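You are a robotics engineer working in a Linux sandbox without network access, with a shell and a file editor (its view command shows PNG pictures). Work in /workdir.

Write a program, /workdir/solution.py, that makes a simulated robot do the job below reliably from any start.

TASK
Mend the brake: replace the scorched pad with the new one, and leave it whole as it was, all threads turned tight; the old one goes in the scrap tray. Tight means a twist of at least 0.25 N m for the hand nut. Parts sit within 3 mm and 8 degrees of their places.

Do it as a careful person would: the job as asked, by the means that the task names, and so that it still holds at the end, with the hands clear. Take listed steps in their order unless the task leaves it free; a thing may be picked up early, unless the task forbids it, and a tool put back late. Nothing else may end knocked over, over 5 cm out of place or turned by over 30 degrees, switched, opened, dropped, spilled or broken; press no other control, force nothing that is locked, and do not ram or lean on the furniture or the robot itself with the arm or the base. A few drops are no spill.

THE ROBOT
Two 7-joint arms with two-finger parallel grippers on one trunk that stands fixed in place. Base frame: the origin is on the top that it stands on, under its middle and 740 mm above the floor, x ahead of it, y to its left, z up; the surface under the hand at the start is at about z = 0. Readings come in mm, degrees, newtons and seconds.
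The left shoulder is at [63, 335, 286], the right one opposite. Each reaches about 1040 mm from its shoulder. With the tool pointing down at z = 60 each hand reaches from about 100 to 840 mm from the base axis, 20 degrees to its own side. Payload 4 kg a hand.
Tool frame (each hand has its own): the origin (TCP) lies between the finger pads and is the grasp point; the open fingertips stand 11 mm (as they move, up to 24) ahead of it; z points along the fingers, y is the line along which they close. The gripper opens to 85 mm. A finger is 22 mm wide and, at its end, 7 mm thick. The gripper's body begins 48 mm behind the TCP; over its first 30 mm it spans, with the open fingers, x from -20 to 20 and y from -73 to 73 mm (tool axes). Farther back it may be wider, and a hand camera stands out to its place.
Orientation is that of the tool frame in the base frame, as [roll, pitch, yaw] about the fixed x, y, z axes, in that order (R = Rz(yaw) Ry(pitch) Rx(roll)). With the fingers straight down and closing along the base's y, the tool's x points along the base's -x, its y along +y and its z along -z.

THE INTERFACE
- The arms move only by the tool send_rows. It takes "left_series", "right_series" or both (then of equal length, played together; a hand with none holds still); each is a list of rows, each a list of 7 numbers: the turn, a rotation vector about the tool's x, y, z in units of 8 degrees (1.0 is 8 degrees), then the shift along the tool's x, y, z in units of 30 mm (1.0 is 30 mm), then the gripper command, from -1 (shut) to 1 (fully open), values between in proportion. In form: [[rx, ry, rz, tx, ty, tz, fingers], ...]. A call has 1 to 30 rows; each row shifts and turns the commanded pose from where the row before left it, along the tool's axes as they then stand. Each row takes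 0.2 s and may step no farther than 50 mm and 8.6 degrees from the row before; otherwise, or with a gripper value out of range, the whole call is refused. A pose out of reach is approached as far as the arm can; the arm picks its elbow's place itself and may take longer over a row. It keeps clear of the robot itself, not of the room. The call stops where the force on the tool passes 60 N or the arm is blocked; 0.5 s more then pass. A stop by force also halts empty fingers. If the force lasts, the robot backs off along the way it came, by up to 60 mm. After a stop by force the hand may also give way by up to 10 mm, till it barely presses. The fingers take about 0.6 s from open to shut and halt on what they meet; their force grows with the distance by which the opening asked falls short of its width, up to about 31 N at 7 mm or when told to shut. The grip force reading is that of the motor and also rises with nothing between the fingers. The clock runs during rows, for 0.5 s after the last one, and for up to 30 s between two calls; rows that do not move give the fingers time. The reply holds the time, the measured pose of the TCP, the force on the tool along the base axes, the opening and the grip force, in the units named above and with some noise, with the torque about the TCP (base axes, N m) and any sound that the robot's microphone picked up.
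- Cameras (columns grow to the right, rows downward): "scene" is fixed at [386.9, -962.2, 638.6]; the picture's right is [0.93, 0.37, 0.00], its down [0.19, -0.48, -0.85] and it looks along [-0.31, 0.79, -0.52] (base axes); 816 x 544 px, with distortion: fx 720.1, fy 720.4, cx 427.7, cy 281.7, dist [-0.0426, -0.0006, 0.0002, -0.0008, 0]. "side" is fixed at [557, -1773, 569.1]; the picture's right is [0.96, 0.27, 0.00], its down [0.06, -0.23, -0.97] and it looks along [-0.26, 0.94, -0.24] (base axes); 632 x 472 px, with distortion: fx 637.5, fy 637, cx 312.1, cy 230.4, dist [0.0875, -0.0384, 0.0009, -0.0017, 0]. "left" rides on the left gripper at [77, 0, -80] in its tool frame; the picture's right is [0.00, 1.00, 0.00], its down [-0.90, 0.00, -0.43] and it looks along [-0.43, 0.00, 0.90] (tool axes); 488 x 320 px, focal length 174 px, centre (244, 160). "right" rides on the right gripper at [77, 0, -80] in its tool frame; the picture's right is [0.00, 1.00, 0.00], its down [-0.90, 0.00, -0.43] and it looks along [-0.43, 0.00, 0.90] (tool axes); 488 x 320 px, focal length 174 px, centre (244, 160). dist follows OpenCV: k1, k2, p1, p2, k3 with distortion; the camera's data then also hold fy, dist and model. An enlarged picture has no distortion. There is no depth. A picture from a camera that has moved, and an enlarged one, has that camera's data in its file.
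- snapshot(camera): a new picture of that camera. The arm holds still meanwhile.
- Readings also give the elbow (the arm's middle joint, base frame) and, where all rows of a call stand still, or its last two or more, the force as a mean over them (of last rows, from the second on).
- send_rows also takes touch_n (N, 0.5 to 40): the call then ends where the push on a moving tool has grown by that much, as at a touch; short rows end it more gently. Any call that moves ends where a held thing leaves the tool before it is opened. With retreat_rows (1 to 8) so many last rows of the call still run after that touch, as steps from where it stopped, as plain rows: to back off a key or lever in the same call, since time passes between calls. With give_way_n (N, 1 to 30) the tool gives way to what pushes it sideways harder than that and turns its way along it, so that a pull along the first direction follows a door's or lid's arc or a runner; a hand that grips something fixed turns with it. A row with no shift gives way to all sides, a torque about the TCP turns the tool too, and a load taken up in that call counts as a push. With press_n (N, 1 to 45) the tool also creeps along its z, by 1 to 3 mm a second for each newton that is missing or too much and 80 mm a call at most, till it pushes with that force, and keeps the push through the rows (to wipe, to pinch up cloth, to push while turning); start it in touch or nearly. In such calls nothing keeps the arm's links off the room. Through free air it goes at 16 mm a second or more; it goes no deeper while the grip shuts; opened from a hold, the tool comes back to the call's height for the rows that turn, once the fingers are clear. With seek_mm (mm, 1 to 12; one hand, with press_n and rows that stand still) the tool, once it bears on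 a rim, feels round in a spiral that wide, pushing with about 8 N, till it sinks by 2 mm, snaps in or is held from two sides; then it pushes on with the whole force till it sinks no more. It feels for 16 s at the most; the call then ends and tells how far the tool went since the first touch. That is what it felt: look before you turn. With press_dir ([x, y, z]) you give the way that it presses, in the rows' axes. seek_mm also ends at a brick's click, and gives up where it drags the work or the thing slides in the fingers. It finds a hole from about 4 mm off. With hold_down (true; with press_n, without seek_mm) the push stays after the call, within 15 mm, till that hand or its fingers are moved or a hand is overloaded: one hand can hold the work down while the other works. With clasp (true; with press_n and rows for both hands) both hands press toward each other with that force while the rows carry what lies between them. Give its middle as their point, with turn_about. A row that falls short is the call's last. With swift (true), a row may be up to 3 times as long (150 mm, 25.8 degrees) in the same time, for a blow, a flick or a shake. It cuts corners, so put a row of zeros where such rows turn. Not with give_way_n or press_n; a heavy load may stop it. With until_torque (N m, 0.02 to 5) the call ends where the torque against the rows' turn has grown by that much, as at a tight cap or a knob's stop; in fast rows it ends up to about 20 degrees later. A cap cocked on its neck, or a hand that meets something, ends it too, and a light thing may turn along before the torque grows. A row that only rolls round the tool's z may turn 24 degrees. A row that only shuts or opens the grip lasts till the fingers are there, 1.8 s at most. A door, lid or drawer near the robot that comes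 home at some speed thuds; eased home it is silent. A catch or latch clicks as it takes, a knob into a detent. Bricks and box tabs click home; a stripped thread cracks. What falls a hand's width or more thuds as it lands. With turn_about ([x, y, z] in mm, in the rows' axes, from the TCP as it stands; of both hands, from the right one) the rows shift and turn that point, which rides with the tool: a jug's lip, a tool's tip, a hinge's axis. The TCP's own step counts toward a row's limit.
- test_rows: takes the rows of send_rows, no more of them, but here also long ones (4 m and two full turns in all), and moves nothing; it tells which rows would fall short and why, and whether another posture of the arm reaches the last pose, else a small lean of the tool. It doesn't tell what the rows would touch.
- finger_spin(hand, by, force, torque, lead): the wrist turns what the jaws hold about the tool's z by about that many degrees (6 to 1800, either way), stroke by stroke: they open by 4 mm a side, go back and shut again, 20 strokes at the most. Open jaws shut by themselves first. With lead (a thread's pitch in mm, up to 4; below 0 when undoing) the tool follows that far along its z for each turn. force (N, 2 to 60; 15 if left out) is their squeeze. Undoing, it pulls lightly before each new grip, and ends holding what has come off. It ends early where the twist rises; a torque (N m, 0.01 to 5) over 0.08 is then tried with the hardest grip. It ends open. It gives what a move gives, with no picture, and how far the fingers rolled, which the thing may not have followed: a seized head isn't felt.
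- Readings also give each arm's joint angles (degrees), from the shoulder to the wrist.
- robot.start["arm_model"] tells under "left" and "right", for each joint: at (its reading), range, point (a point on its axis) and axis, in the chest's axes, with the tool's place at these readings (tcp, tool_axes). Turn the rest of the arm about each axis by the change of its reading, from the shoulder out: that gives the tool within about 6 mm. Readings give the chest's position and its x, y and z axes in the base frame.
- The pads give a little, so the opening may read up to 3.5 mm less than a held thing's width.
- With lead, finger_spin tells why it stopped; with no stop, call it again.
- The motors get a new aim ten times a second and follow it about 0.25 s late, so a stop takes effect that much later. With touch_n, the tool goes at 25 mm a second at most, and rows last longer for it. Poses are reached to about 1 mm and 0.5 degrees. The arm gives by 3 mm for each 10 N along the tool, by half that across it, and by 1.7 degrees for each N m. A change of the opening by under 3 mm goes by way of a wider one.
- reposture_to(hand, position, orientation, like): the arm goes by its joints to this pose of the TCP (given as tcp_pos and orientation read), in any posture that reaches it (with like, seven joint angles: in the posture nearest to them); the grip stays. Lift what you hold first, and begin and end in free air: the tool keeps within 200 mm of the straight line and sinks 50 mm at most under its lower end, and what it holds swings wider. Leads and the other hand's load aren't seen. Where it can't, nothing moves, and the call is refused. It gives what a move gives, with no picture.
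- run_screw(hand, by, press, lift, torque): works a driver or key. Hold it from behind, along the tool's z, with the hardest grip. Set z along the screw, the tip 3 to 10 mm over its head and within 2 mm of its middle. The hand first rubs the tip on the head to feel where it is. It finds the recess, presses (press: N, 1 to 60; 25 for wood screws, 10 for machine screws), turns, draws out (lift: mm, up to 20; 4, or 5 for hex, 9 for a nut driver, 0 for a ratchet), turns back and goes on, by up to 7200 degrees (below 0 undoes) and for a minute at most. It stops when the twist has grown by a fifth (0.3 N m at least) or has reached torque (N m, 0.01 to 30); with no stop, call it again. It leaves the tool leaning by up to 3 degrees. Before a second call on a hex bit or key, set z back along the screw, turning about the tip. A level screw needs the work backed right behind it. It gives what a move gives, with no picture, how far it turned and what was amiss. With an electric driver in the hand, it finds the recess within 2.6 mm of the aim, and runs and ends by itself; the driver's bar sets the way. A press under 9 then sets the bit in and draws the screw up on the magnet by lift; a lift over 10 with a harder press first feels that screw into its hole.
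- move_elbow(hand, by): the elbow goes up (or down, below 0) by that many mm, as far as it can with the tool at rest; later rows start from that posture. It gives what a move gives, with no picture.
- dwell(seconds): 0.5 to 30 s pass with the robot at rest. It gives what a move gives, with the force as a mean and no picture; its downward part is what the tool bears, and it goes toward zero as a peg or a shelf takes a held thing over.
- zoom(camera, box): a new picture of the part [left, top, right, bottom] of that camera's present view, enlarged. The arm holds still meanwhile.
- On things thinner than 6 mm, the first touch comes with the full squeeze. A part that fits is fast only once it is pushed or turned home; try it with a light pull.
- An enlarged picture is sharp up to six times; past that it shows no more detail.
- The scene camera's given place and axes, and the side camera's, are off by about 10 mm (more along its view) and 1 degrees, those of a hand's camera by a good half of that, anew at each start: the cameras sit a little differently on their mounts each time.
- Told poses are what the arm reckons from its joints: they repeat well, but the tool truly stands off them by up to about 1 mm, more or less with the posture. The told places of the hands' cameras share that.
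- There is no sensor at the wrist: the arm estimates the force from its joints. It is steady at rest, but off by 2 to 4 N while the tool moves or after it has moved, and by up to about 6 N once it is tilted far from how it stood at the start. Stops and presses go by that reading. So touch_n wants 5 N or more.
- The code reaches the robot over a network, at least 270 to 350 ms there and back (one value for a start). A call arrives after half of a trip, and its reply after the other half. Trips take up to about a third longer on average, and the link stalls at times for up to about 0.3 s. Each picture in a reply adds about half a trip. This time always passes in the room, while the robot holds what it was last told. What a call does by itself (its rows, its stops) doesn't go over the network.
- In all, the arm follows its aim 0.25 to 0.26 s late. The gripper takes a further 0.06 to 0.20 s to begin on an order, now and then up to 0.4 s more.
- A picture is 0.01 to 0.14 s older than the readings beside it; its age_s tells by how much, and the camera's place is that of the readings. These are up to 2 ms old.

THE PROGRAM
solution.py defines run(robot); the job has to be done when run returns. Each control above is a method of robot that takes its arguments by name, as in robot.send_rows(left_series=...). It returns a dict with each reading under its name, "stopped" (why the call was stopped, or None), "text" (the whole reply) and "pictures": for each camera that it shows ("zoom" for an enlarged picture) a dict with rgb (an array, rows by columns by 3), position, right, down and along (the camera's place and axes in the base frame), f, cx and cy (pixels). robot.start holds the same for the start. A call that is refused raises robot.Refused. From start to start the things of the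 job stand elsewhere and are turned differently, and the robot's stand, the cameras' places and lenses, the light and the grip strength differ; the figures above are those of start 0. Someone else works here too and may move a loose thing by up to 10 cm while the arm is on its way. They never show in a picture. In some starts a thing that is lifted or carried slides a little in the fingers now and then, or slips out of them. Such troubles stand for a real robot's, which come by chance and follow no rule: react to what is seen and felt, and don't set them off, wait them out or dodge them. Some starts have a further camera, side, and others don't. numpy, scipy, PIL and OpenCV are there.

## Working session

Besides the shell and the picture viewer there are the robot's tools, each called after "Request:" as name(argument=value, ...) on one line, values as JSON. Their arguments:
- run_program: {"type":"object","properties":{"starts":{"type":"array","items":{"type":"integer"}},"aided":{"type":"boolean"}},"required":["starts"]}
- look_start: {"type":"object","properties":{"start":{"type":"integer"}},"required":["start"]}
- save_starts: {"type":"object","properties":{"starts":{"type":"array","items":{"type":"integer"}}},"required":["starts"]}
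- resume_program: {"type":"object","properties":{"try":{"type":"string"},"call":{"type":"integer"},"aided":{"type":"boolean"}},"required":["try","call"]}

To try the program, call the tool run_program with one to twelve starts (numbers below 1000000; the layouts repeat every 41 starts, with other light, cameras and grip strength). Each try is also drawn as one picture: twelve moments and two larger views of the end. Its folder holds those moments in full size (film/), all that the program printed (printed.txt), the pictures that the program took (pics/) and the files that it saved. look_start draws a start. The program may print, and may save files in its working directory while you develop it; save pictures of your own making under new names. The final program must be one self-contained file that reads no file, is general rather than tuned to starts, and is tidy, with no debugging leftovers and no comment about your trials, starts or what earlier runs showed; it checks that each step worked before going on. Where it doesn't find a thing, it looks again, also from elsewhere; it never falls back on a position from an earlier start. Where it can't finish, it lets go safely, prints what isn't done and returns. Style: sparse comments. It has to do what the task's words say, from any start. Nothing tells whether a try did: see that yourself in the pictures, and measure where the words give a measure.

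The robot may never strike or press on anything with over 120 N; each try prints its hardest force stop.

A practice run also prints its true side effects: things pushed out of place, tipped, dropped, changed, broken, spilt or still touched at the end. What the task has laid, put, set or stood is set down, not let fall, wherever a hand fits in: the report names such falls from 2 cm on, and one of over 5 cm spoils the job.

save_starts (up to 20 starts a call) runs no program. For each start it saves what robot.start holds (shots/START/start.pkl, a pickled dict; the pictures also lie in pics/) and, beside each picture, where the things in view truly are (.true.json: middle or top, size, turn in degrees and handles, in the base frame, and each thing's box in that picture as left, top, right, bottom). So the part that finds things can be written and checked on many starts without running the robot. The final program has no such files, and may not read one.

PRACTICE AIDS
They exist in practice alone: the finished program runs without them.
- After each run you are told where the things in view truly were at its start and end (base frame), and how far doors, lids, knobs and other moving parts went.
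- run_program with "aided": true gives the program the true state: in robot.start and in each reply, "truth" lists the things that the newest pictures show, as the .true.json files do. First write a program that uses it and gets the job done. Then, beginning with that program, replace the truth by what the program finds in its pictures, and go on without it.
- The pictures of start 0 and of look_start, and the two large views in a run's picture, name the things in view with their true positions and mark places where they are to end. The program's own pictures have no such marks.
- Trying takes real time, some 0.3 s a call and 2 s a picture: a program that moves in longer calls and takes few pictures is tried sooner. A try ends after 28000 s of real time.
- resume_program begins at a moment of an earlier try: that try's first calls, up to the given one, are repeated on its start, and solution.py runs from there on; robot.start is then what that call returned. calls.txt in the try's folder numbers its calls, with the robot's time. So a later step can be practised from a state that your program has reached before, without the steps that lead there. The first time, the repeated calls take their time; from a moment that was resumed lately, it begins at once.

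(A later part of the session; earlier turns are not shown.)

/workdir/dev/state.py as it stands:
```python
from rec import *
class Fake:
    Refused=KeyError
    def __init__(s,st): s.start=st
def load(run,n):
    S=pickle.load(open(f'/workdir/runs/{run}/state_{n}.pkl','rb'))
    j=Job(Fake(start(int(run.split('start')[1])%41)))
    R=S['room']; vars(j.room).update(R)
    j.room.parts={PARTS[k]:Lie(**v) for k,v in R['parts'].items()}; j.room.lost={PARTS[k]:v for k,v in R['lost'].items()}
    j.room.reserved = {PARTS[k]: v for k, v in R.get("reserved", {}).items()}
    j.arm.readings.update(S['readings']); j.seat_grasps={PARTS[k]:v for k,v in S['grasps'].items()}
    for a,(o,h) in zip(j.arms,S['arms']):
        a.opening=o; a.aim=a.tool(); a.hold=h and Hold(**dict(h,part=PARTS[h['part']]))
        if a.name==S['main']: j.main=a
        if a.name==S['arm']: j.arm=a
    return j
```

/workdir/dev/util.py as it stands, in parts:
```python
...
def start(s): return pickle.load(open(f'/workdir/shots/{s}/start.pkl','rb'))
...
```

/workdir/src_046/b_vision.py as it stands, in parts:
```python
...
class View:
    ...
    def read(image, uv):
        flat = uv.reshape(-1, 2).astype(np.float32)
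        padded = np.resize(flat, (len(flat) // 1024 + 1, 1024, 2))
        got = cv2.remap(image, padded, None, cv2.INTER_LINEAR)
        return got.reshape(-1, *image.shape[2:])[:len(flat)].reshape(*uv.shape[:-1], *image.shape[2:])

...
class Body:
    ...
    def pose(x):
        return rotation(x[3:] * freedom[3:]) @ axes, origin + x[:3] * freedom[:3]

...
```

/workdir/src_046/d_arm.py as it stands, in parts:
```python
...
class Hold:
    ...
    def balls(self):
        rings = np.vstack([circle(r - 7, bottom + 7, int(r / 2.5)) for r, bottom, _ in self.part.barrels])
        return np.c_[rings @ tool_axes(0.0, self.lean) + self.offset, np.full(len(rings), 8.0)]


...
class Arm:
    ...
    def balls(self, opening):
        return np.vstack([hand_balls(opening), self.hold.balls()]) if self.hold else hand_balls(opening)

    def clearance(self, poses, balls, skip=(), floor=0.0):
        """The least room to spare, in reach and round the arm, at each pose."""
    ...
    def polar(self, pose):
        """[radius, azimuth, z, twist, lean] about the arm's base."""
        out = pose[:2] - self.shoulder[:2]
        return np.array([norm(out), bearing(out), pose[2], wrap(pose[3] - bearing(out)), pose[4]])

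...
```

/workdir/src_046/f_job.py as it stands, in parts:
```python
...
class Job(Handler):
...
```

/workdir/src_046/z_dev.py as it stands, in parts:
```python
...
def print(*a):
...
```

View /workdir/pics/t.png

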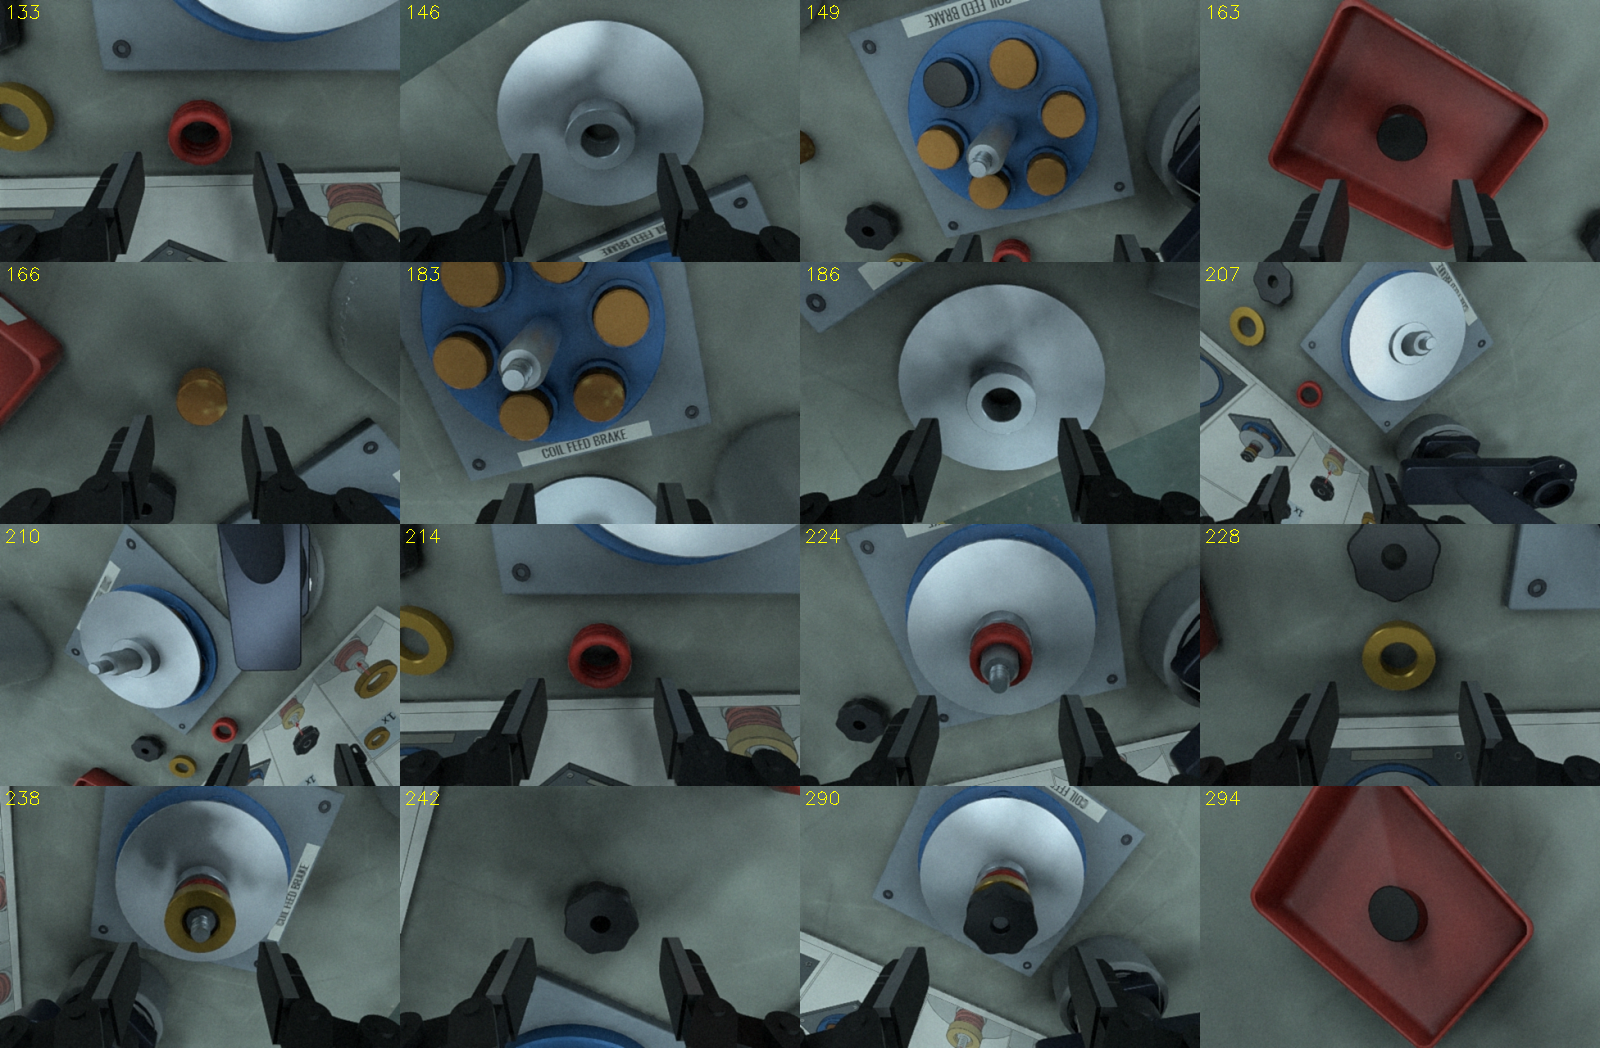

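Request:
run_program(starts=[534,535,540,541,543,545,559,561,563,568,572,573])

```text
start 534: the program ran to its end; ended at 802 s after 351 calls; force stops 0; side effects: none; picture: runs/047_start534/film.png
truly, at the start (base frame, mm): new pad middle [446.0, -549.0, 10.0], turned -177.0 degrees; pad middle [243.0, -314.0, 32.0], turned -45.0 degrees; pad middle [255.0, -272.0, 32.0], turned -45.0 degrees; pressure plate middle [212.0, -283.0, 52.0], turned -45.0 degrees; brake spring middle [212.0, -283.0, 73.0], turned -45.0 degrees; thrust collar middle [212.0, -283.0, 88.0], turned -45.0 degrees; hand nut middle [212.0, -283.0, 102.0], turned -45.0 degrees; scorched pad middle [201.0, -325.0, 32.0], turned -45.0 degrees; scrap tray top [343.0, -363.0, 4.0], turned 52.0 degrees; leaflet middle [412.0, -86.0, 133.0], turned -30.0 degrees; scrap tray middle [343.0, -363.0, 15.0], turned 52.0 degrees
truly, at the end (base frame, mm): new pad middle [200.0, -326.0, 32.0], turned -100.0 degrees; pad middle [243.0, -314.0, 32.0], turned -45.0 degrees; pad middle [255.0, -272.0, 32.0], turned -45.0 degrees; pressure plate middle [212.0, -283.0, 52.0], turned -18.0 degrees; brake spring middle [212.0, -283.0, 73.0], turned -132.0 degrees; thrust collar middle [212.0, -283.0, 88.0], turned -51.0 degrees; hand nut middle [212.0, -283.0, 102.0], turned 19.0 degrees; scorched pad middle [344.0, -365.0, 14.0], turned -12.0 degrees; scrap tray top [343.0, -363.0, 4.0], turned 52.0 degrees; leaflet middle [412.0, -86.0, 133.0], turned -30.0 degrees; scrap tray middle [343.0, -363.0, 15.0], turned 52.0 degrees
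Setback: the new pad slipped out of the fingers.
Setback: the pressure plate does not go into its place.
Setback: the pressure plate does not come to rest there.
Setback: the brake spring slipped out of the fingers.
Setback: the fingers did not get hold of the brake spring.
The brake is mended.

start 535: the program ran to its end; ended at 564 s after 239 calls; force stops 0; side effects: none; picture: runs/047_start535/film.png
truly, at the start (base frame, mm): new pad middle [183.0, -79.0, 10.0], turned -158.0 degrees; pad middle [188.0, 72.0, 32.0], turned -90.0 degrees; pad middle [150.0, 94.0, 32.0], turned -90.0 degrees; pad middle [112.0, 72.0, 32.0], turned -90.0 degrees; pressure plate middle [150.0, 50.0, 52.0], turned -90.0 degrees; brake spring middle [150.0, 50.0, 73.0], turned -90.0 degrees; thrust collar middle [150.0, 50.0, 88.0], turned -90.0 degrees; hand nut middle [150.0, 50.0, 102.0], turned -90.0 degrees; scrap tray top [210.0, -250.0, 4.0], turned -90.0 degrees; leaflet middle [476.0, -12.0, 133.0], turned -102.0 degrees; scrap tray middle [210.0, -250.0, 15.0], turned -90.0 degrees
truly, at the end (base frame, mm): new pad middle [112.0, 28.0, 32.0], turned -177.0 degrees; pad middle [150.0, 6.0, 32.0], turned -90.0 degrees; pad middle [188.0, 28.0, 32.0], turned -90.0 degrees; pad middle [188.0, 72.0, 32.0], turned -90.0 degrees; pad middle [150.0, 94.0, 32.0], turned -90.0 degrees; pad middle [112.0, 72.0, 32.0], turned -90.0 degrees; pressure plate middle [150.0, 50.0, 52.0], turned 48.0 degrees; brake spring middle [149.0, 50.0, 73.0], turned -90.0 degrees; thrust collar middle [150.0, 50.0, 88.0], turned -87.0 degrees; hand nut middle [150.0, 50.0, 102.0], turned -46.0 degrees; scorched pad middle [217.0, -248.0, 14.0], turned -118.0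 degrees; scrap tray top [210.0, -250.0, 4.0], turned -90.0 degrees; scrap tray middle [210.0, -250.0, 15.0], turned -90.0 degrees; leaflet middle [476.0, -12.0, 133.0], turned -102.0 degrees
The brake is mended.

start 540: the program ran to its end; ended at 632 s after 265 calls; force stops 0; side effects: none; picture: runs/047_start540/film.png
truly, at the start (base frame, mm): new pad middle [363.0, 327.0, 10.0], turned 89.0 degrees; pad middle [224.0, 240.0, 32.0], turned -135.0 degrees; pad middle [255.0, 271.0, 32.0], turned -135.0 degrees; pad middle [243.0, 314.0, 32.0], turned -135.0 degrees; pad middle [201.0, 325.0, 32.0], turned -135.0 degrees; pressure plate middle [212.0, 283.0, 52.0], turned -135.0 degrees; brake spring middle [212.0, 283.0, 73.0], turned -135.0 degrees; thrust collar middle [212.0, 283.0, 88.0], turned -135.0 degrees; hand nut middle [212.0, 283.0, 102.0], turned -135.0 degrees; leaflet middle [466.0, 93.0, 133.0], turned -148.0 degrees; scrap tray middle [131.0, 120.0, 15.0], turned 85.0 degrees
truly, at the end (base frame, mm): new pad middle [170.0, 294.0, 32.0], turned 158.0 degrees; pad middle [255.0, 271.0, 32.0], turned -135.0 degrees; pad middle [243.0, 314.0, 32.0], turned -135.0 degrees; pad middle [201.0, 325.0, 32.0], turned -135.0 degrees; pressure plate middle [212.0, 283.0, 52.0], turned -130.0 degrees; brake spring middle [212.0, 283.0, 73.0], turned -136.0 degrees; thrust collar middle [212.0, 283.0, 88.0], turned -129.0 degrees; hand nut middle [212.0, 283.0, 102.0], turned -60.0 degrees; scorched pad middle [135.0, 117.0, 14.0], turned -154.0 degrees; scrap tray top [131.0, 120.0, 4.0], turned 85.0 degrees; scrap tray middle [131.0, 120.0, 15.0], turned 85.0 degrees; leaflet middle [467.0, 91.0, 133.0], turned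 -148.0 degrees
Setback: the hand nut slipped out of the fingers.
The brake is mended.

start 541: the program ran to its end; ended at 683 s after 279 calls; force stops 0; side effects: none; picture: runs/047_start541/film.png
truly, at the start (base frame, mm): new pad middle [3.0, -109.0, 10.0], turned 116.0 degrees; pad middle [150.0, 6.0, 32.0], turned -90.0 degrees; pad middle [150.0, 94.0, 32.0], turned -90.0 degrees; pad middle [112.0, 72.0, 32.0], turned -90.0 degrees; pressure plate middle [150.0, 50.0, 52.0], turned -90.0 degrees; brake spring middle [150.0, 50.0, 73.0], turned -90.0 degrees; thrust collar middle [150.0, 50.0, 88.0], turned -90.0 degrees; hand nut middle [150.0, 50.0, 102.0], turned -90.0 degrees; scorched pad middle [112.0, 28.0, 32.0], turned -90.0 degrees; scrap tray top [113.0, -116.0, 4.0], turned -173.0 degrees; leaflet middle [490.0, 19.0, 133.0], turned -85.0 degrees; scrap tray middle [113.0, -116.0, 15.0], turned -173.0 degrees
truly, at the end (base frame, mm): new pad middle [112.0, 28.0, 32.0], turned -98.0 degrees; pad middle [150.0, 6.0, 32.0], turned -90.0 degrees; pad middle [150.0, 94.0, 32.0], turned -90.0 degrees; pad middle [112.0, 72.0, 32.0], turned -90.0 degrees; pressure plate middle [150.0, 50.0, 52.0], turned -118.0 degrees; brake spring middle [150.0, 51.0, 73.0], turned 59.0 degrees; thrust collar middle [150.0, 50.0, 88.0], turned -88.0 degrees; hand nut middle [150.0, 50.0, 102.0], turned -48.0 degrees; scorched pad middle [114.0, -114.0, 14.0], turned -41.0 degrees; scrap tray top [113.0, -116.0, 4.0], turned -173.0 degrees; scrap tray middle [113.0, -116.0, 15.0], turned -173.0 degrees; leaflet middle [490.0, 19.0, 133.0], turned -85.0 degrees
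Setback: the brake spring did not come up with the hand.
The brake is mended.

start 543: the program ran to its end; ended at 218 s after 102 calls; force stops 0; side effects: none; picture: runs/047_start543/film.png
truly, at the start (base frame, mm): new pad middle [30.0, -153.0, 10.0], turned 12.0 degrees; pad middle [188.0, -172.0, 32.0], turned -90.0 degrees; pad middle [188.0, -128.0, 32.0], turned -90.0 degrees; pad middle [150.0, -106.0, 32.0], turned -90.0 degrees; pad middle [112.0, -128.0, 32.0], turned -90.0 degrees; pressure plate middle [150.0, -150.0, 52.0], turned -90.0 degrees; brake spring middle [150.0, -150.0, 73.0], turned -90.0 degrees; thrust collar middle [150.0, -150.0, 88.0], turned -90.0 degrees; hand nut middle [150.0, -150.0, 102.0], turned -90.0 degrees; scrap tray top [210.0, -450.0, 4.0], turned -90.0 degrees; leaflet middle [405.0, -279.0, 133.0], turned -86.0 degrees; scrap tray middle [210.0, -450.0, 15.0], turned -90.0 degrees
truly, at the end (base frame, mm): new pad middle [30.0, -153.0, 10.0], turned 12.0 degrees; pad middle [188.0, -172.0, 32.0], turned -90.0 degrees; pad middle [188.0, -128.0, 32.0], turned -90.0 degrees; pad middle [150.0, -106.0, 32.0], turned -90.0 degrees; pad middle [112.0, -128.0, 32.0], turned -90.0 degrees; pressure plate middle [150.0, -150.0, 52.0], turned -90.0 degrees; brake spring middle [150.0, -150.0, 73.0], turned -90.0 degrees; thrust collar middle [150.0, -150.0, 88.0], turned -90.0 degrees; hand nut middle [150.0, -150.0, 102.0], turned -90.0 degrees; scrap tray top [210.0, -450.0, 4.0], turned -90.0 degrees; leaflet middle [405.0, -279.0, 133.0], turned -86.0 degrees; scrap tray middle [210.0, -450.0, 15.0], turned -90.0 degrees
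Setback: the right arm finds no way there.
Setback: the right arm finds no way there.
Setback: the right arm finds no way there.
Setback: the right arm finds no way there.
Setback: the right arm finds no way there.
Setback: the right arm finds no way there.
Setback: the right arm finds no way there.
Setback: the right arm finds no way there.
Setback: the right arm finds no way there.
Setback: the right arm finds no way there.
Not done: find the brake; find the scrap tray; find the new pad; find room for the parts; centre on the nut; take off the hand nut; take off the thrust collar; take off the brake spring; take off the pressure plate; pick out the scorched pad; put it in the scrap tray; put in the new pad; put in the pressure plate; put in the brake spring; put in the thrust collar; screw the hand nut tight; check the scrap tray; move the hand clear

start 545: the program ran to its end; ended at 546 s after 238 calls; force stops 0; side effects: none; picture: runs/047_start545/film.png
truly, at the start (base frame, mm): new pad middle [227.0, 22.0, 10.0], turned -146.0 degrees; pad middle [150.0, 106.0, 32.0], turned -90.0 degrees; pad middle [188.0, 128.0, 32.0], turned -90.0 degrees; pad middle [188.0, 172.0, 32.0], turned -90.0 degrees; pad middle [150.0, 194.0, 32.0], turned -90.0 degrees; pressure plate middle [150.0, 150.0, 52.0], turned -90.0 degrees; brake spring middle [150.0, 150.0, 73.0], turned -90.0 degrees; thrust collar middle [150.0, 150.0, 88.0], turned -90.0 degrees; hand nut middle [150.0, 150.0, 102.0], turned -90.0 degrees; scorched pad middle [112.0, 128.0, 32.0], turned -90.0 degrees; scrap tray top [210.0, -150.0, 4.0], turned -90.0 degrees; leaflet middle [476.0, 195.0, 133.0], turned -77.0 degrees; scrap tray middle [210.0, -150.0, 15.0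], turned -90.0 degrees
truly, at the end (base frame, mm): new pad middle [112.0, 128.0, 32.0], turned -127.0 degrees; pad middle [150.0, 106.0, 32.0], turned -89.0 degrees; pad middle [188.0, 128.0, 32.0], turned -90.0 degrees; pad middle [188.0, 172.0, 32.0], turned -90.0 degrees; pad middle [150.0, 194.0, 32.0], turned -90.0 degrees; pressure plate middle [150.0, 150.0, 52.0], turned 3.0 degrees; brake spring middle [150.0, 150.0, 73.0], turned -87.0 degrees; thrust collar middle [150.0, 150.0, 88.0], turned -88.0 degrees; hand nut middle [150.0, 150.0, 102.0], turned -34.0 degrees; scorched pad middle [210.0, -150.0, 14.0], turned -124.0 degrees; scrap tray top [210.0, -150.0, 4.0], turned -90.0 degrees; scrap tray middle [210.0, -150.0, 15.0], turned -90.0 degrees; leaflet middle [476.0, 195.0, 133.0], turned -77.0 degrees
The brake is mended.

start 559: the program ran to its end; ended at 574 s after 252 calls; force stops 0; side effects: none; picture: runs/047_start559/film.png
truly, at the start (base frame, mm): new pad middle [185.0, 152.0, 10.0], turned -165.0 degrees; pad middle [50.0, -106.0, 32.0], turned 90.0 degrees; pad middle [88.0, -172.0, 32.0], turned 90.0 degrees; pressure plate middle [50.0, -150.0, 52.0], turned 90.0 degrees; brake spring middle [50.0, -150.0, 73.0], turned 90.0 degrees; thrust collar middle [50.0, -150.0, 88.0], turned 90.0 degrees; hand nut middle [50.0, -150.0, 102.0], turned 90.0 degrees; scorched pad middle [88.0, -128.0, 32.0], turned 90.0 degrees; scrap tray top [194.0, -12.0, 4.0], turned -149.0 degrees
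truly, at the end (base frame, mm): new pad middle [88.0, -128.0, 32.0], turned 124.0 degrees; pad middle [50.0, -106.0, 32.0], turned 90.0 degrees; pressure plate middle [50.0, -150.0, 52.0], turned 136.0 degrees; brake spring middle [51.0, -150.0, 73.0], turned 90.0 degrees; thrust collar middle [50.0, -150.0, 88.0], turned 103.0 degrees; hand nut middle [50.0, -150.0, 102.0], turned 138.0 degrees; scorched pad middle [194.0, -17.0, 14.0], turned 161.0 degrees; scrap tray top [194.0, -12.0, 4.0], turned -149.0 degrees; scrap tray middle [194.0, -12.0, 15.0], turned -149.0 degrees
The brake is mended.

start 561: the program ran to its end; ended at 560 s after 235 calls; force stops 0; side effects: none; picture: runs/047_start561/film.png
truly, at the start (base frame, mm): new pad middle [2.0, 123.0, 10.0], turned -84.0 degrees; pad middle [181.0, 252.0, 32.0], turned -135.0 degrees; pressure plate middle [212.0, 283.0, 52.0], turned -135.0 degrees; brake spring middle [212.0, 283.0, 73.0], turned -135.0 degrees; thrust collar middle [212.0, 283.0, 88.0], turned -135.0 degrees; hand nut middle [212.0, 283.0, 102.0], turned -135.0 degrees; scorched pad middle [170.0, 294.0, 32.0], turned -135.0 degrees; scrap tray top [112.0, 151.0, 4.0], turned 47.0 degrees; leaflet middle [488.0, 147.0, 133.0], turned -129.0 degrees; scrap tray middle [112.0, 151.0, 15.0], turned 47.0 degrees
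truly, at the end (base frame, mm): new pad middle [170.0, 294.0, 32.0], turned -139.0 degrees; pad middle [181.0, 251.0, 32.0], turned -135.0 degrees; pressure plate middle [212.0, 283.0, 52.0], turned -91.0 degrees; brake spring middle [212.0, 284.0, 73.0], turned -136.0 degrees; thrust collar middle [212.0, 283.0, 88.0], turned -135.0 degrees; hand nut middle [212.0, 283.0, 102.0], turned -82.0 degrees; scorched pad middle [111.0, 157.0, 14.0], turned -139.0 degrees; scrap tray top [112.0, 151.0, 4.0], turned 47.0 degrees; scrap tray middle [112.0, 151.0, 15.0], turned 47.0 degrees; leaflet middle [488.0, 147.0, 133.0], turned -129.0 degrees
The brake is mended.

start 563: the program ran to its end; ended at 594 s after 244 calls; force stops 0; side effects: none; picture: runs/047_start563/film.png
truly, at the start (base frame, mm): new pad middle [290.0, -324.0, 10.0], turned -16.0 degrees; pad middle [208.0, -279.0, 32.0], turned -45.0 degrees; pad middle [219.0, -236.0, 32.0], turned -45.0 degrees; pad middle [146.0, -216.0, 32.0], turned -45.0 degrees; pad middle [134.0, -259.0, 32.0], turned -45.0 degrees; pressure plate middle [177.0, -248.0, 52.0], turned -45.0 degrees; brake spring middle [177.0, -248.0, 73.0], turned -45.0 degrees; thrust collar middle [177.0, -248.0, 88.0], turned -45.0 degrees; hand nut middle [177.0, -248.0, 102.0], turned -45.0 degrees; scorched pad middle [165.0, -290.0, 32.0], turned -45.0 degrees; scrap tray top [431.0, -417.0, 4.0], turned -45.0 degrees; leaflet middle [353.0, -55.0, 133.0], turned -52.0 degrees; scrap tray middle [431.0, -417.0, 15.0], turned -45.0 degrees
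truly, at the end (base frame, mm): new pad middle [166.0, -290.0, 32.0], turned -19.0 degrees; pad middle [208.0, -279.0, 32.0], turned -45.0 degrees; pad middle [219.0, -236.0, 32.0], turned -45.0 degrees; pad middle [146.0, -216.0, 32.0], turned -45.0 degrees; pad middle [134.0, -259.0, 32.0], turned -45.0 degrees; pressure plate middle [177.0, -248.0, 52.0], turned -45.0 degrees; brake spring middle [177.0, -248.0, 73.0], turned -50.0 degrees; thrust collar middle [177.0, -247.0, 88.0], turned -47.0 degrees; hand nut middle [177.0, -248.0, 102.0], turned 8.0 degrees; scorched pad middle [416.0, -410.0, 14.0], turned -34.0 degrees; scrap tray top [431.0, -417.0, 4.0], turned -45.0 degrees; leaflet middle [353.0, -55.0, 133.0], turned -52.0 degrees; scrap tray middle [431.0, -417.0, 15.0], turned -45.0 degrees
The brake is mended.

start 568: the program ran to its end; ended at 598 s after 265 calls; force stops 0; side effects: none; picture: runs/047_start568/film.png
truly, at the start (base frame, mm): new pad middle [61.0, 243.0, 10.0], turned -63.0 degrees; pad middle [181.0, 252.0, 32.0], turned -135.0 degrees; pad middle [224.0, 240.0, 32.0], turned -135.0 degrees; pressure plate middle [212.0, 283.0, 52.0], turned -135.0 degrees; brake spring middle [212.0, 283.0, 73.0], turned -135.0 degrees; thrust collar middle [212.0, 283.0, 88.0], turned -135.0 degrees; hand nut middle [212.0, 283.0, 102.0], turned -135.0 degrees; scorched pad middle [170.0, 294.0, 32.0], turned -135.0 degrees; scrap tray top [78.0, 122.0, 4.0], turned -147.0 degrees; leaflet middle [458.0, 211.0, 133.0], turned -122.0 degrees
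truly, at the end (base frame, mm): new pad middle [170.0, 294.0, 32.0], turned -13.0 degrees; pad middle [181.0, 251.0, 32.0], turned -135.0 degrees; pad middle [224.0, 240.0, 32.0], turned -135.0 degrees; pressure plate middle [212.0, 283.0, 52.0], turned -90.0 degrees; brake spring middle [212.0, 283.0, 73.0], turned -135.0 degrees; thrust collar middle [212.0, 283.0, 88.0], turned -63.0 degrees; hand nut middle [212.0, 283.0, 102.0], turned -82.0 degrees; scorched pad middle [80.0, 121.0, 14.0], turned -154.0 degrees; scrap tray top [78.0, 122.0, 4.0], turned -147.0 degrees; scrap tray middle [78.0, 122.0, 15.0], turned -147.0 degrees; leaflet middle [458.0, 211.0, 133.0], turned -122.0 degrees
Setback: the thrust collar slipped out of the fingers.
The brake is mended.

start 572: the program ran to its end; ended at 541 s after 236 calls; force stops 0; side effects: none; picture: runs/047_start572/film.png
truly, at the start (base frame, mm): new pad middle [155.0, -29.0, 10.0], turned -119.0 degrees; pad middle [50.0, -106.0, 32.0], turned 90.0 degrees; pad middle [50.0, -194.0, 32.0], turned 90.0 degrees; pad middle [88.0, -172.0, 32.0], turned 90.0 degrees; pressure plate middle [50.0, -150.0, 52.0], turned 90.0 degrees; brake spring middle [50.0, -150.0, 73.0], turned 90.0 degrees; thrust collar middle [50.0, -150.0, 88.0], turned 90.0 degrees; hand nut middle [50.0, -150.0, 102.0], turned 90.0 degrees; scorched pad middle [88.0, -128.0, 32.0], turned 90.0 degrees; scrap tray top [155.0, 98.0, 4.0], turned -39.0 degrees
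truly, at the end (base frame, mm): new pad middle [88.0, -128.0, 32.0], turned 155.0 degrees; pad middle [50.0, -106.0, 32.0], turned 90.0 degrees; pad middle [50.0, -194.0, 32.0], turned 90.0 degrees; pad middle [88.0, -172.0, 32.0], turned 90.0 degrees; pressure plate middle [50.0, -150.0, 52.0], turned 165.0 degrees; brake spring middle [49.0, -150.0, 73.0], turned 93.0 degrees; thrust collar middle [50.0, -150.0, 88.0], turned 93.0 degrees; hand nut middle [50.0, -150.0, 102.0], turned 138.0 degrees; scorched pad middle [155.0, 93.0, 14.0], turned 116.0 degrees; scrap tray top [155.0, 98.0, 4.0], turned -39.0 degrees; scrap tray middle [155.0, 98.0, 15.0], turned -39.0 degrees; leaflet middle [-182.0, -12.0, 133.0], turned 91.0 degrees
The brake is mended.

start 573: the program ran to its end; ended at 591 s after 247 calls; force stops 0; side effects: none; picture: runs/047_start573/film.png
truly, at the start (base frame, mm): new pad middle [339.0, -259.0, 10.0], turned 133.0 degrees; pad middle [172.0, -243.0, 32.0], turned -45.0 degrees; pad middle [110.0, -181.0, 32.0], turned -45.0 degrees; pad middle [99.0, -224.0, 32.0], turned -45.0 degrees; pressure plate middle [141.0, -212.0, 52.0], turned -45.0 degrees; brake spring middle [141.0, -212.0, 73.0], turned -45.0 degrees; thrust collar middle [141.0, -212.0, 88.0], turned -45.0 degrees; hand nut middle [141.0, -212.0, 102.0], turned -45.0 degrees; scorched pad middle [130.0, -255.0, 32.0], turned -45.0 degrees; scrap tray top [264.0, -490.0, 4.0], turned 47.0 degrees; leaflet middle [240.0, 41.0, 133.0], turned -45.0 degrees; scrap tray middle [264.0, -490.0, 15.0], turned 47.0 degrees
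truly, at the end (base frame, mm): new pad middle [130.0, -254.0, 32.0], turned 173.0 degrees; pad middle [173.0, -243.0, 32.0], turned -45.0 degrees; pad middle [110.0, -181.0, 32.0], turned -45.0 degrees; pad middle [98.0, -223.0, 32.0], turned -47.0 degrees; pressure plate middle [141.0, -212.0, 52.0], turned -31.0 degrees; brake spring middle [142.0, -213.0, 73.0], turned -51.0 degrees; thrust collar middle [141.0, -212.0, 88.0], turned -52.0 degrees; hand nut middle [141.0, -212.0, 102.0], turned -36.0 degrees; scorched pad middle [265.0, -485.0, 14.0], turned -27.0 degrees; scrap tray top [264.0, -490.0, 4.0], turned 47.0 degrees; scrap tray middle [264.0, -490.0, 15.0], turned 47.0 degrees; leaflet middle [240.0, 41.0, 133.0], turned -45.0 degrees
The brake is mended.
```

```bash
cd /workdir && head -40 runs/047_start543/calls.txt | tr '\n' ';'; ls runs/*_start{10,51,92,133,215,256,297,338,379}/ -d 2>/dev/null
```

```text
1 0.9 s test_rows;2 3.1 s send_rows;3 3.4 s zoom;4 6.4 s move_elbow;5 11.0 s zoom;6 11.8 s snapshot;7 12.4 s snapshot;8 13.0 s snapshot;9 13.5 s snapshot;10 16.9 s move_elbow;11 24.5 s test_rows;12 25.8 s send_rows;13 26.3 s zoom;14 27.8 s move_elbow;15 33.6 s zoom;16 34.3 s snapshot;17 34.8 s snapshot;18 35.4 s snapshot;19 36.1 s snapshot;20 39.6 s move_elbow;21 47.4 s test_rows;22 48.4 s send_rows;23 48.7 s zoom;24 50.3 s move_elbow;25 57.5 s zoom;26 58.2 s snapshot;27 58.8 s snapshot;28 59.3 s snapshot;29 59.9 s snapshot;30 63.6 s move_elbow;31 72.8 s test_rows;32 73.9 s send_rows;33 74.2 s zoom;34 75.8 s move_elbow;35 82.4 s zoom;36 83.2 s snapshot;37 83.8 s snapshot;38 84.3 s snapshot;39 84.8 s snapshot;40 88.6 s move_elbow;runs/012_start10/
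runs/016_start10/
runs/032_start215/
runs/043_start338/
```

View /workdir/runs/047_start543/film.png

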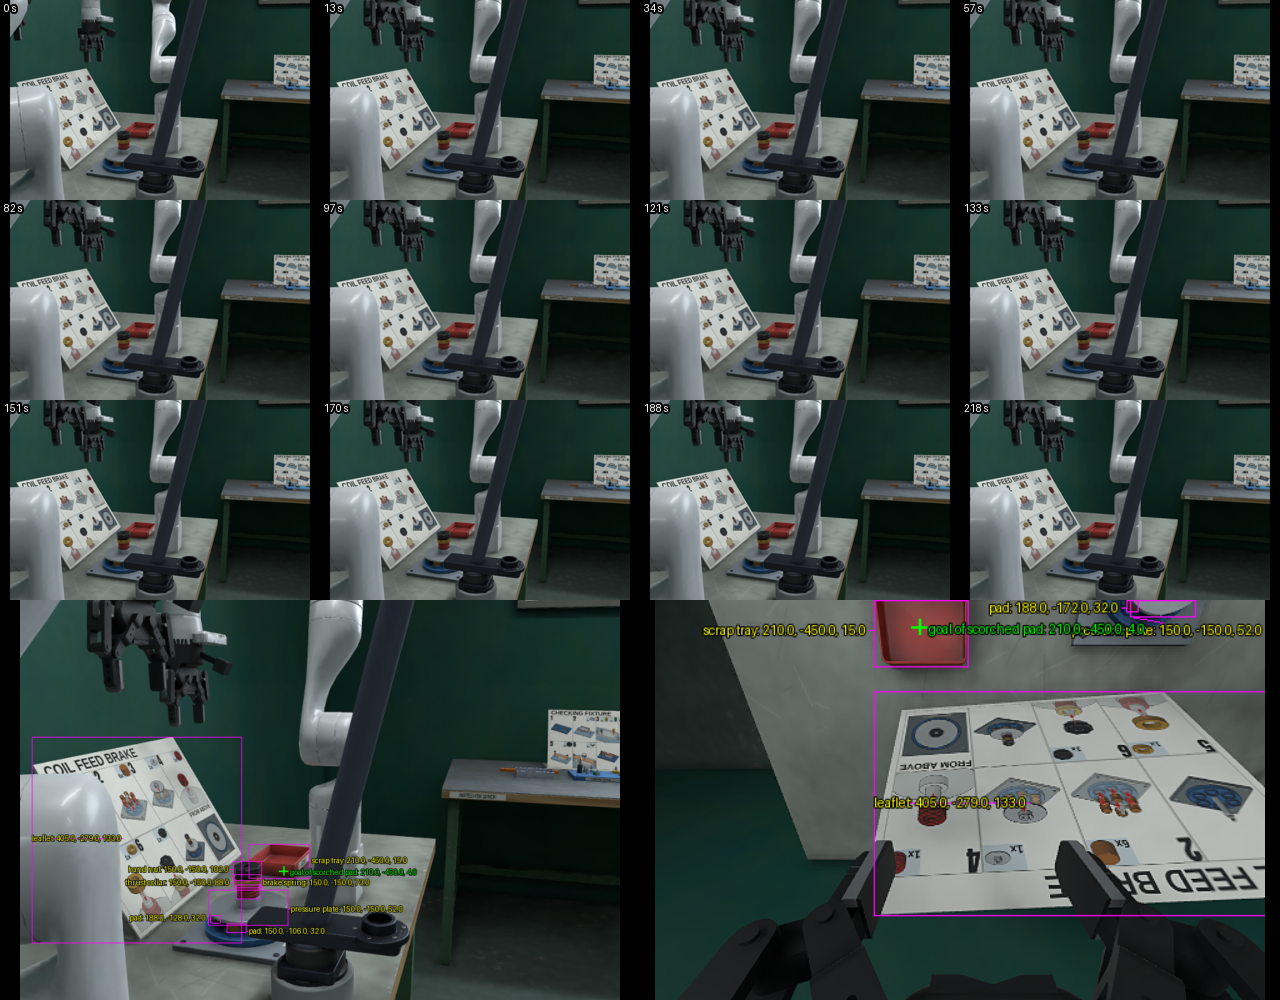

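Request:
save_starts(starts=[543])

```text
shots/543: start.pkl, pics/000_scene.true.json, pics/000_right.true.json, pics/000_left.true.json, pics/000_side.true.json
```

```bash
cd /workdir/dev && cat > q543.py <<'E'
from util import *
class F:
    Refused=KeyError
    def __init__(s,st): s.start=st
st=start(543); j=Job(F(st))
for a in j.arms:
    print(a.name,a.pose(),'q',a.read('joint angles'),'elbow',a.read('elbow'),'polar',a.polar(a.pose()),'roll',a.roll_sense*a.read('joint angles')[6],'clear',a.clearance(a.pose()[None],a.balls(85)))
    print('  range',st['arm_model'][a.name]['range'])
for s in (10,0,1,2):
    jj=Job(F(start(s))); print(s,[(a.pose().round(),a.read('joint angles').round(),a.polar(a.pose())[3].round()) for a in jj.arms][1])
E
python3 q543.py; cat terms.py; ls ../shots | sort -n | tr '\n' ' '
```

```text
left [456.3 -56.2 395.6 180.    0. ] q [ 45.4  36.3   3.7  38.8  -2.3 104.9 137. ] elbow [239.1 156.  625. ] polar [ 553.3  -44.3  395.6 -135.7    0. ] roll -137.0 clear [18.6]
  range [[-175.0, 175.0], [-126.0, 126.0], [-175.0, 175.0], [2.0, 145.0], [-175.0, 175.0], [-117.0, 117.0], [-175.0, 175.0]]
right [ 377.  -390.8  311.8  180.     0. ] q [106.2 -44.3  67.3 104.4  40.4  94.9 137.6] elbow [ 150.  -605.9  591.2] polar [ 322.6  -10.9  311.8 -169.1    0. ] roll 137.6 clear [-1.1]
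  range [[-175.0, 175.0], [-126.0, 126.0], [-175.0, 175.0], [2.0, 145.0], [-175.0, 175.0], [-117.0, 117.0], [-175.0, 175.0]]
10 (array([ 426., -440.,  360.,  180.,   -0.]), array([  38.,   18.,   75.,   88.,  -17.,   87., -143.]), np.float64(-163.0))
0 (array([ 395., -486.,  395.,  180.,   -0.]), array([   5.,    8.,   36.,   83.,   -5.,   90., -149.]), np.float64(-155.0))
1 (array([ 383., -500.,  331.,  180.,    0.]), array([  -5.,    8.,   27.,   94.,   -4.,   79., -148.]), np.float64(-152.0))
2 (array([ 496., -224.,  297.,  180.,   -0.]), array([-25.,  34., -66.,  83.,  30.,  83., 139.]), np.float64(166.0))
from state import *
import sol
def terms(a,pose,opening,skip,floor=0.):
    real=np.min; got=[]
    class NP:
        def __getattr__(s,k): return getattr(np,k)
        def min(s,x,*a,**k): got.append(x); return real(x,*a,**k)
    sol.np=NP()
    try: a.clearance(np.array([pose]),hand_balls(opening),skip,floor)
    finally: sol.np=np
    names='around own bench base1 base2 sway near far bend flip twist'.split()
    g=[x for x in got if isinstance(x,list) and len(x) in(4,5) and np.ndim(x[0])==2 and np.shape(x[0])[1]>30][-1]
    r=np.r_[hand_balls(opening)[:,3],np.full(7,50.)]
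    return ' '.join('%s %.0f'%(n,v[0]) for n,v in zip(names,got[-1]) if v[0]<30)+' | '+' '.join('%s %.0f#%d'%(n,(x[0]-r).min(),(x[0]-r).argmin()) for n,x in zip('things wall mast base arm'.split(),g) if (x[0]-r).min()<30)
0 1 2 3 4 5 6 7 8 9 10 11 12 13 14 15 16 17 18 19 20 21 22 23 24 25 26 27 28 29 30 31 32 33 34 35 36 37 38 39 40 41 42 43 44 45 46 47 48 49 50 51 52 53 54 55 56 57 58 59 135 158 313 543 
```

Request:
save_starts(starts=[600,601,602,603,604,605,606,607,608,609,610,611,612,613,614,615,616,617,618,619])

```text
shots/600: start.pkl, pics/000_scene.true.json, pics/000_right.true.json, pics/000_left.true.json, pics/000_side.true.json
shots/601: start.pkl, pics/000_scene.true.json, pics/000_right.true.json, pics/000_left.true.json, pics/000_side.true.json
shots/602: start.pkl, pics/000_scene.true.json, pics/000_right.true.json, pics/000_left.true.json, pics/000_side.true.json
shots/603: start.pkl, pics/000_scene.true.json, pics/000_right.true.json, pics/000_left.true.json, pics/000_side.true.json
shots/604: start.pkl, pics/000_scene.true.json, pics/000_right.true.json, pics/000_left.true.json, pics/000_side.true.json
shots/605: start.pkl, pics/000_scene.true.json, pics/000_right.true.json, pics/000_left.true.json, pics/000_side.true.json
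shots/606: start.pkl, pics/000_scene.true.json, pics/000_right.true.json, pics/000_left.true.json, pics/000_side.true.json
shots/607: start.pkl, pics/000_scene.true.json, pics/000_right.true.json, pics/000_left.true.json, pics/000_side.true.json
shots/608: start.pkl, pics/000_scene.true.json, pics/000_right.true.json, pics/000_left.true.json, pics/000_side.true.json
shots/609: start.pkl, pics/000_scene.true.json, pics/000_right.true.json, pics/000_left.true.json, pics/000_side.true.json
shots/610: start.pkl, pics/000_scene.true.json, pics/000_right.true.json, pics/000_left.true.json, pics/000_side.true.json
shots/611: start.pkl, pics/000_scene.true.json, pics/000_right.true.json, pics/000_left.true.json, pics/000_side.true.json
shots/612: start.pkl, pics/000_scene.true.json, pics/000_right.true.json, pics/000_left.true.json, pics/000_side.true.json
shots/613: start.pkl, pics/000_scene.true.json, pics/000_right.true.json, pics/000_left.true.json, pics/000_side.true.json
shots/614: start.pkl, pics/000_scene.true.json, pics/000_right.true.json, pics/000_left.true.json, pics/000_side.true.json
shots/615: start.pkl, pics/000_scene.true.json, pics/000_right.true.json, pics/000_left.true.json, pics/000_side.true.json
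shots/616: start.pkl, pics/000_scene.true.json, pics/000_right.true.json, pics/000_left.true.json, pics/000_side.true.json
shots/617: start.pkl, pics/000_scene.true.json, pics/000_right.true.json, pics/000_left.true.json, pics/000_side.true.json
shots/618: start.pkl, pics/000_scene.true.json, pics/000_right.true.json, pics/000_left.true.json, pics/000_side.true.json
shots/619: start.pkl, pics/000_scene.true.json, pics/000_right.true.json, pics/000_left.true.json, pics/000_side.true.json
```

Request:
save_starts(starts=[620,621,622,623,624,625,626,627,628,629,630,631,632,633,634,635,636,637,638,639])

```text
shots/620: start.pkl, pics/000_scene.true.json, pics/000_right.true.json, pics/000_left.true.json, pics/000_side.true.json
shots/621: start.pkl, pics/000_scene.true.json, pics/000_right.true.json, pics/000_left.true.json, pics/000_side.true.json
shots/622: start.pkl, pics/000_scene.true.json, pics/000_right.true.json, pics/000_left.true.json, pics/000_side.true.json
shots/623: start.pkl, pics/000_scene.true.json, pics/000_right.true.json, pics/000_left.true.json, pics/000_side.true.json
shots/624: start.pkl, pics/000_scene.true.json, pics/000_right.true.json, pics/000_left.true.json, pics/000_side.true.json
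shots/625: start.pkl, pics/000_scene.true.json, pics/000_right.true.json, pics/000_left.true.json, pics/000_side.true.json
shots/626: start.pkl, pics/000_scene.true.json, pics/000_right.true.json, pics/000_left.true.json, pics/000_side.true.json
shots/627: start.pkl, pics/000_scene.true.json, pics/000_right.true.json, pics/000_left.true.json, pics/000_side.true.json
shots/628: start.pkl, pics/000_scene.true.json, pics/000_right.true.json, pics/000_left.true.json, pics/000_side.true.json
shots/629: start.pkl, pics/000_scene.true.json, pics/000_right.true.json, pics/000_left.true.json, pics/000_side.true.json
shots/630: start.pkl, pics/000_scene.true.json, pics/000_right.true.json, pics/000_left.true.json, pics/000_side.true.json
shots/631: start.pkl, pics/000_scene.true.json, pics/000_right.true.json, pics/000_left.true.json, pics/000_side.true.json
shots/632: start.pkl, pics/000_scene.true.json, pics/000_right.true.json, pics/000_left.true.json, pics/000_side.true.json
shots/633: start.pkl, pics/000_scene.true.json, pics/000_right.true.json, pics/000_left.true.json, pics/000_side.true.json
shots/634: start.pkl, pics/000_scene.true.json, pics/000_right.true.json, pics/000_left.true.json, pics/000_side.true.json
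shots/635: start.pkl, pics/000_scene.true.json, pics/000_right.true.json, pics/000_left.true.json, pics/000_side.true.json
shots/636: start.pkl, pics/000_scene.true.json, pics/000_right.true.json, pics/000_left.true.json, pics/000_side.true.json
shots/637: start.pkl, pics/000_scene.true.json, pics/000_right.true.json, pics/000_left.true.json, pics/000_side.true.json
shots/638: start.pkl, pics/000_scene.true.json, pics/000_right.true.json, pics/000_left.true.json, pics/000_side.true.json
shots/639: start.pkl, pics/000_scene.true.json, pics/000_right.true.json, pics/000_left.true.json, pics/000_side.true.json
```

Request:
save_starts(starts=[640,641,642,643,644,645,646,647,648,649,650,651,652,653,654,655,656,657,658,659])

```text
shots/640: start.pkl, pics/000_scene.true.json, pics/000_right.true.json, pics/000_left.true.json, pics/000_side.true.json
shots/641: start.pkl, pics/000_scene.true.json, pics/000_right.true.json, pics/000_left.true.json, pics/000_side.true.json
shots/642: start.pkl, pics/000_scene.true.json, pics/000_right.true.json, pics/000_left.true.json, pics/000_side.true.json
shots/643: start.pkl, pics/000_scene.true.json, pics/000_right.true.json, pics/000_left.true.json, pics/000_side.true.json
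shots/644: start.pkl, pics/000_scene.true.json, pics/000_right.true.json, pics/000_left.true.json, pics/000_side.true.json
shots/645: start.pkl, pics/000_scene.true.json, pics/000_right.true.json, pics/000_left.true.json, pics/000_side.true.json
shots/646: start.pkl, pics/000_scene.true.json, pics/000_right.true.json, pics/000_left.true.json, pics/000_side.true.json
shots/647: start.pkl, pics/000_scene.true.json, pics/000_right.true.json, pics/000_left.true.json, pics/000_side.true.json
shots/648: start.pkl, pics/000_scene.true.json, pics/000_right.true.json, pics/000_left.true.json, pics/000_side.true.json
shots/649: start.pkl, pics/000_scene.true.json, pics/000_right.true.json, pics/000_left.true.json, pics/000_side.true.json
shots/650: start.pkl, pics/000_scene.true.json, pics/000_right.true.json, pics/000_left.true.json, pics/000_side.true.json
shots/651: start.pkl, pics/000_scene.true.json, pics/000_right.true.json, pics/000_left.true.json, pics/000_side.true.json
shots/652: start.pkl, pics/000_scene.true.json, pics/000_right.true.json, pics/000_left.true.json, pics/000_side.true.json
shots/653: start.pkl, pics/000_scene.true.json, pics/000_right.true.json, pics/000_left.true.json, pics/000_side.true.json
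shots/654: start.pkl, pics/000_scene.true.json, pics/000_right.true.json, pics/000_left.true.json, pics/000_side.true.json
shots/655: start.pkl, pics/000_scene.true.json, pics/000_right.true.json, pics/000_left.true.json, pics/000_side.true.json
shots/656: start.pkl, pics/000_scene.true.json, pics/000_right.true.json, pics/000_left.true.json, pics/000_side.true.json
shots/657: start.pkl, pics/000_scene.true.json, pics/000_right.true.json, pics/000_left.true.json, pics/000_side.true.json
shots/658: start.pkl, pics/000_scene.true.json, pics/000_right.true.json, pics/000_left.true.json, pics/000_side.true.json
shots/659: start.pkl, pics/000_scene.true.json, pics/000_right.true.json, pics/000_left.true.json, pics/000_side.true.json
```

Request:
save_starts(starts=[660,661,662,663,664,665,666,667,668,669,670,671,672,673,674,675,676,677,678,679])

```text
shots/660: start.pkl, pics/000_scene.true.json, pics/000_right.true.json, pics/000_left.true.json, pics/000_side.true.json
shots/661: start.pkl, pics/000_scene.true.json, pics/000_right.true.json, pics/000_left.true.json, pics/000_side.true.json
shots/662: start.pkl, pics/000_scene.true.json, pics/000_right.true.json, pics/000_left.true.json, pics/000_side.true.json
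shots/663: start.pkl, pics/000_scene.true.json, pics/000_right.true.json, pics/000_left.true.json, pics/000_side.true.json
shots/664: start.pkl, pics/000_scene.true.json, pics/000_right.true.json, pics/000_left.true.json, pics/000_side.true.json
shots/665: start.pkl, pics/000_scene.true.json, pics/000_right.true.json, pics/000_left.true.json, pics/000_side.true.json
shots/666: start.pkl, pics/000_scene.true.json, pics/000_right.true.json, pics/000_left.true.json, pics/000_side.true.json
shots/667: start.pkl, pics/000_scene.true.json, pics/000_right.true.json, pics/000_left.true.json, pics/000_side.true.json
shots/668: start.pkl, pics/000_scene.true.json, pics/000_right.true.json, pics/000_left.true.json, pics/000_side.true.json
shots/669: start.pkl, pics/000_scene.true.json, pics/000_right.true.json, pics/000_left.true.json, pics/000_side.true.json
shots/670: start.pkl, pics/000_scene.true.json, pics/000_right.true.json, pics/000_left.true.json, pics/000_side.true.json
shots/671: start.pkl, pics/000_scene.true.json, pics/000_right.true.json, pics/000_left.true.json, pics/000_side.true.json
shots/672: start.pkl, pics/000_scene.true.json, pics/000_right.true.json, pics/000_left.true.json, pics/000_side.true.json
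shots/673: start.pkl, pics/000_scene.true.json, pics/000_right.true.json, pics/000_left.true.json, pics/000_side.true.json
shots/674: start.pkl, pics/000_scene.true.json, pics/000_right.true.json, pics/000_left.true.json, pics/000_side.true.json
shots/675: start.pkl, pics/000_scene.true.json, pics/000_right.true.json, pics/000_left.true.json, pics/000_side.true.json
shots/676: start.pkl, pics/000_scene.true.json, pics/000_right.true.json, pics/000_left.true.json, pics/000_side.true.json
shots/677: start.pkl, pics/000_scene.true.json, pics/000_right.true.json, pics/000_left.true.json, pics/000_side.true.json
shots/678: start.pkl, pics/000_scene.true.json, pics/000_right.true.json, pics/000_left.true.json, pics/000_side.true.json
shots/679: start.pkl, pics/000_scene.true.json, pics/000_right.true.json, pics/000_left.true.json, pics/000_side.true.json
```

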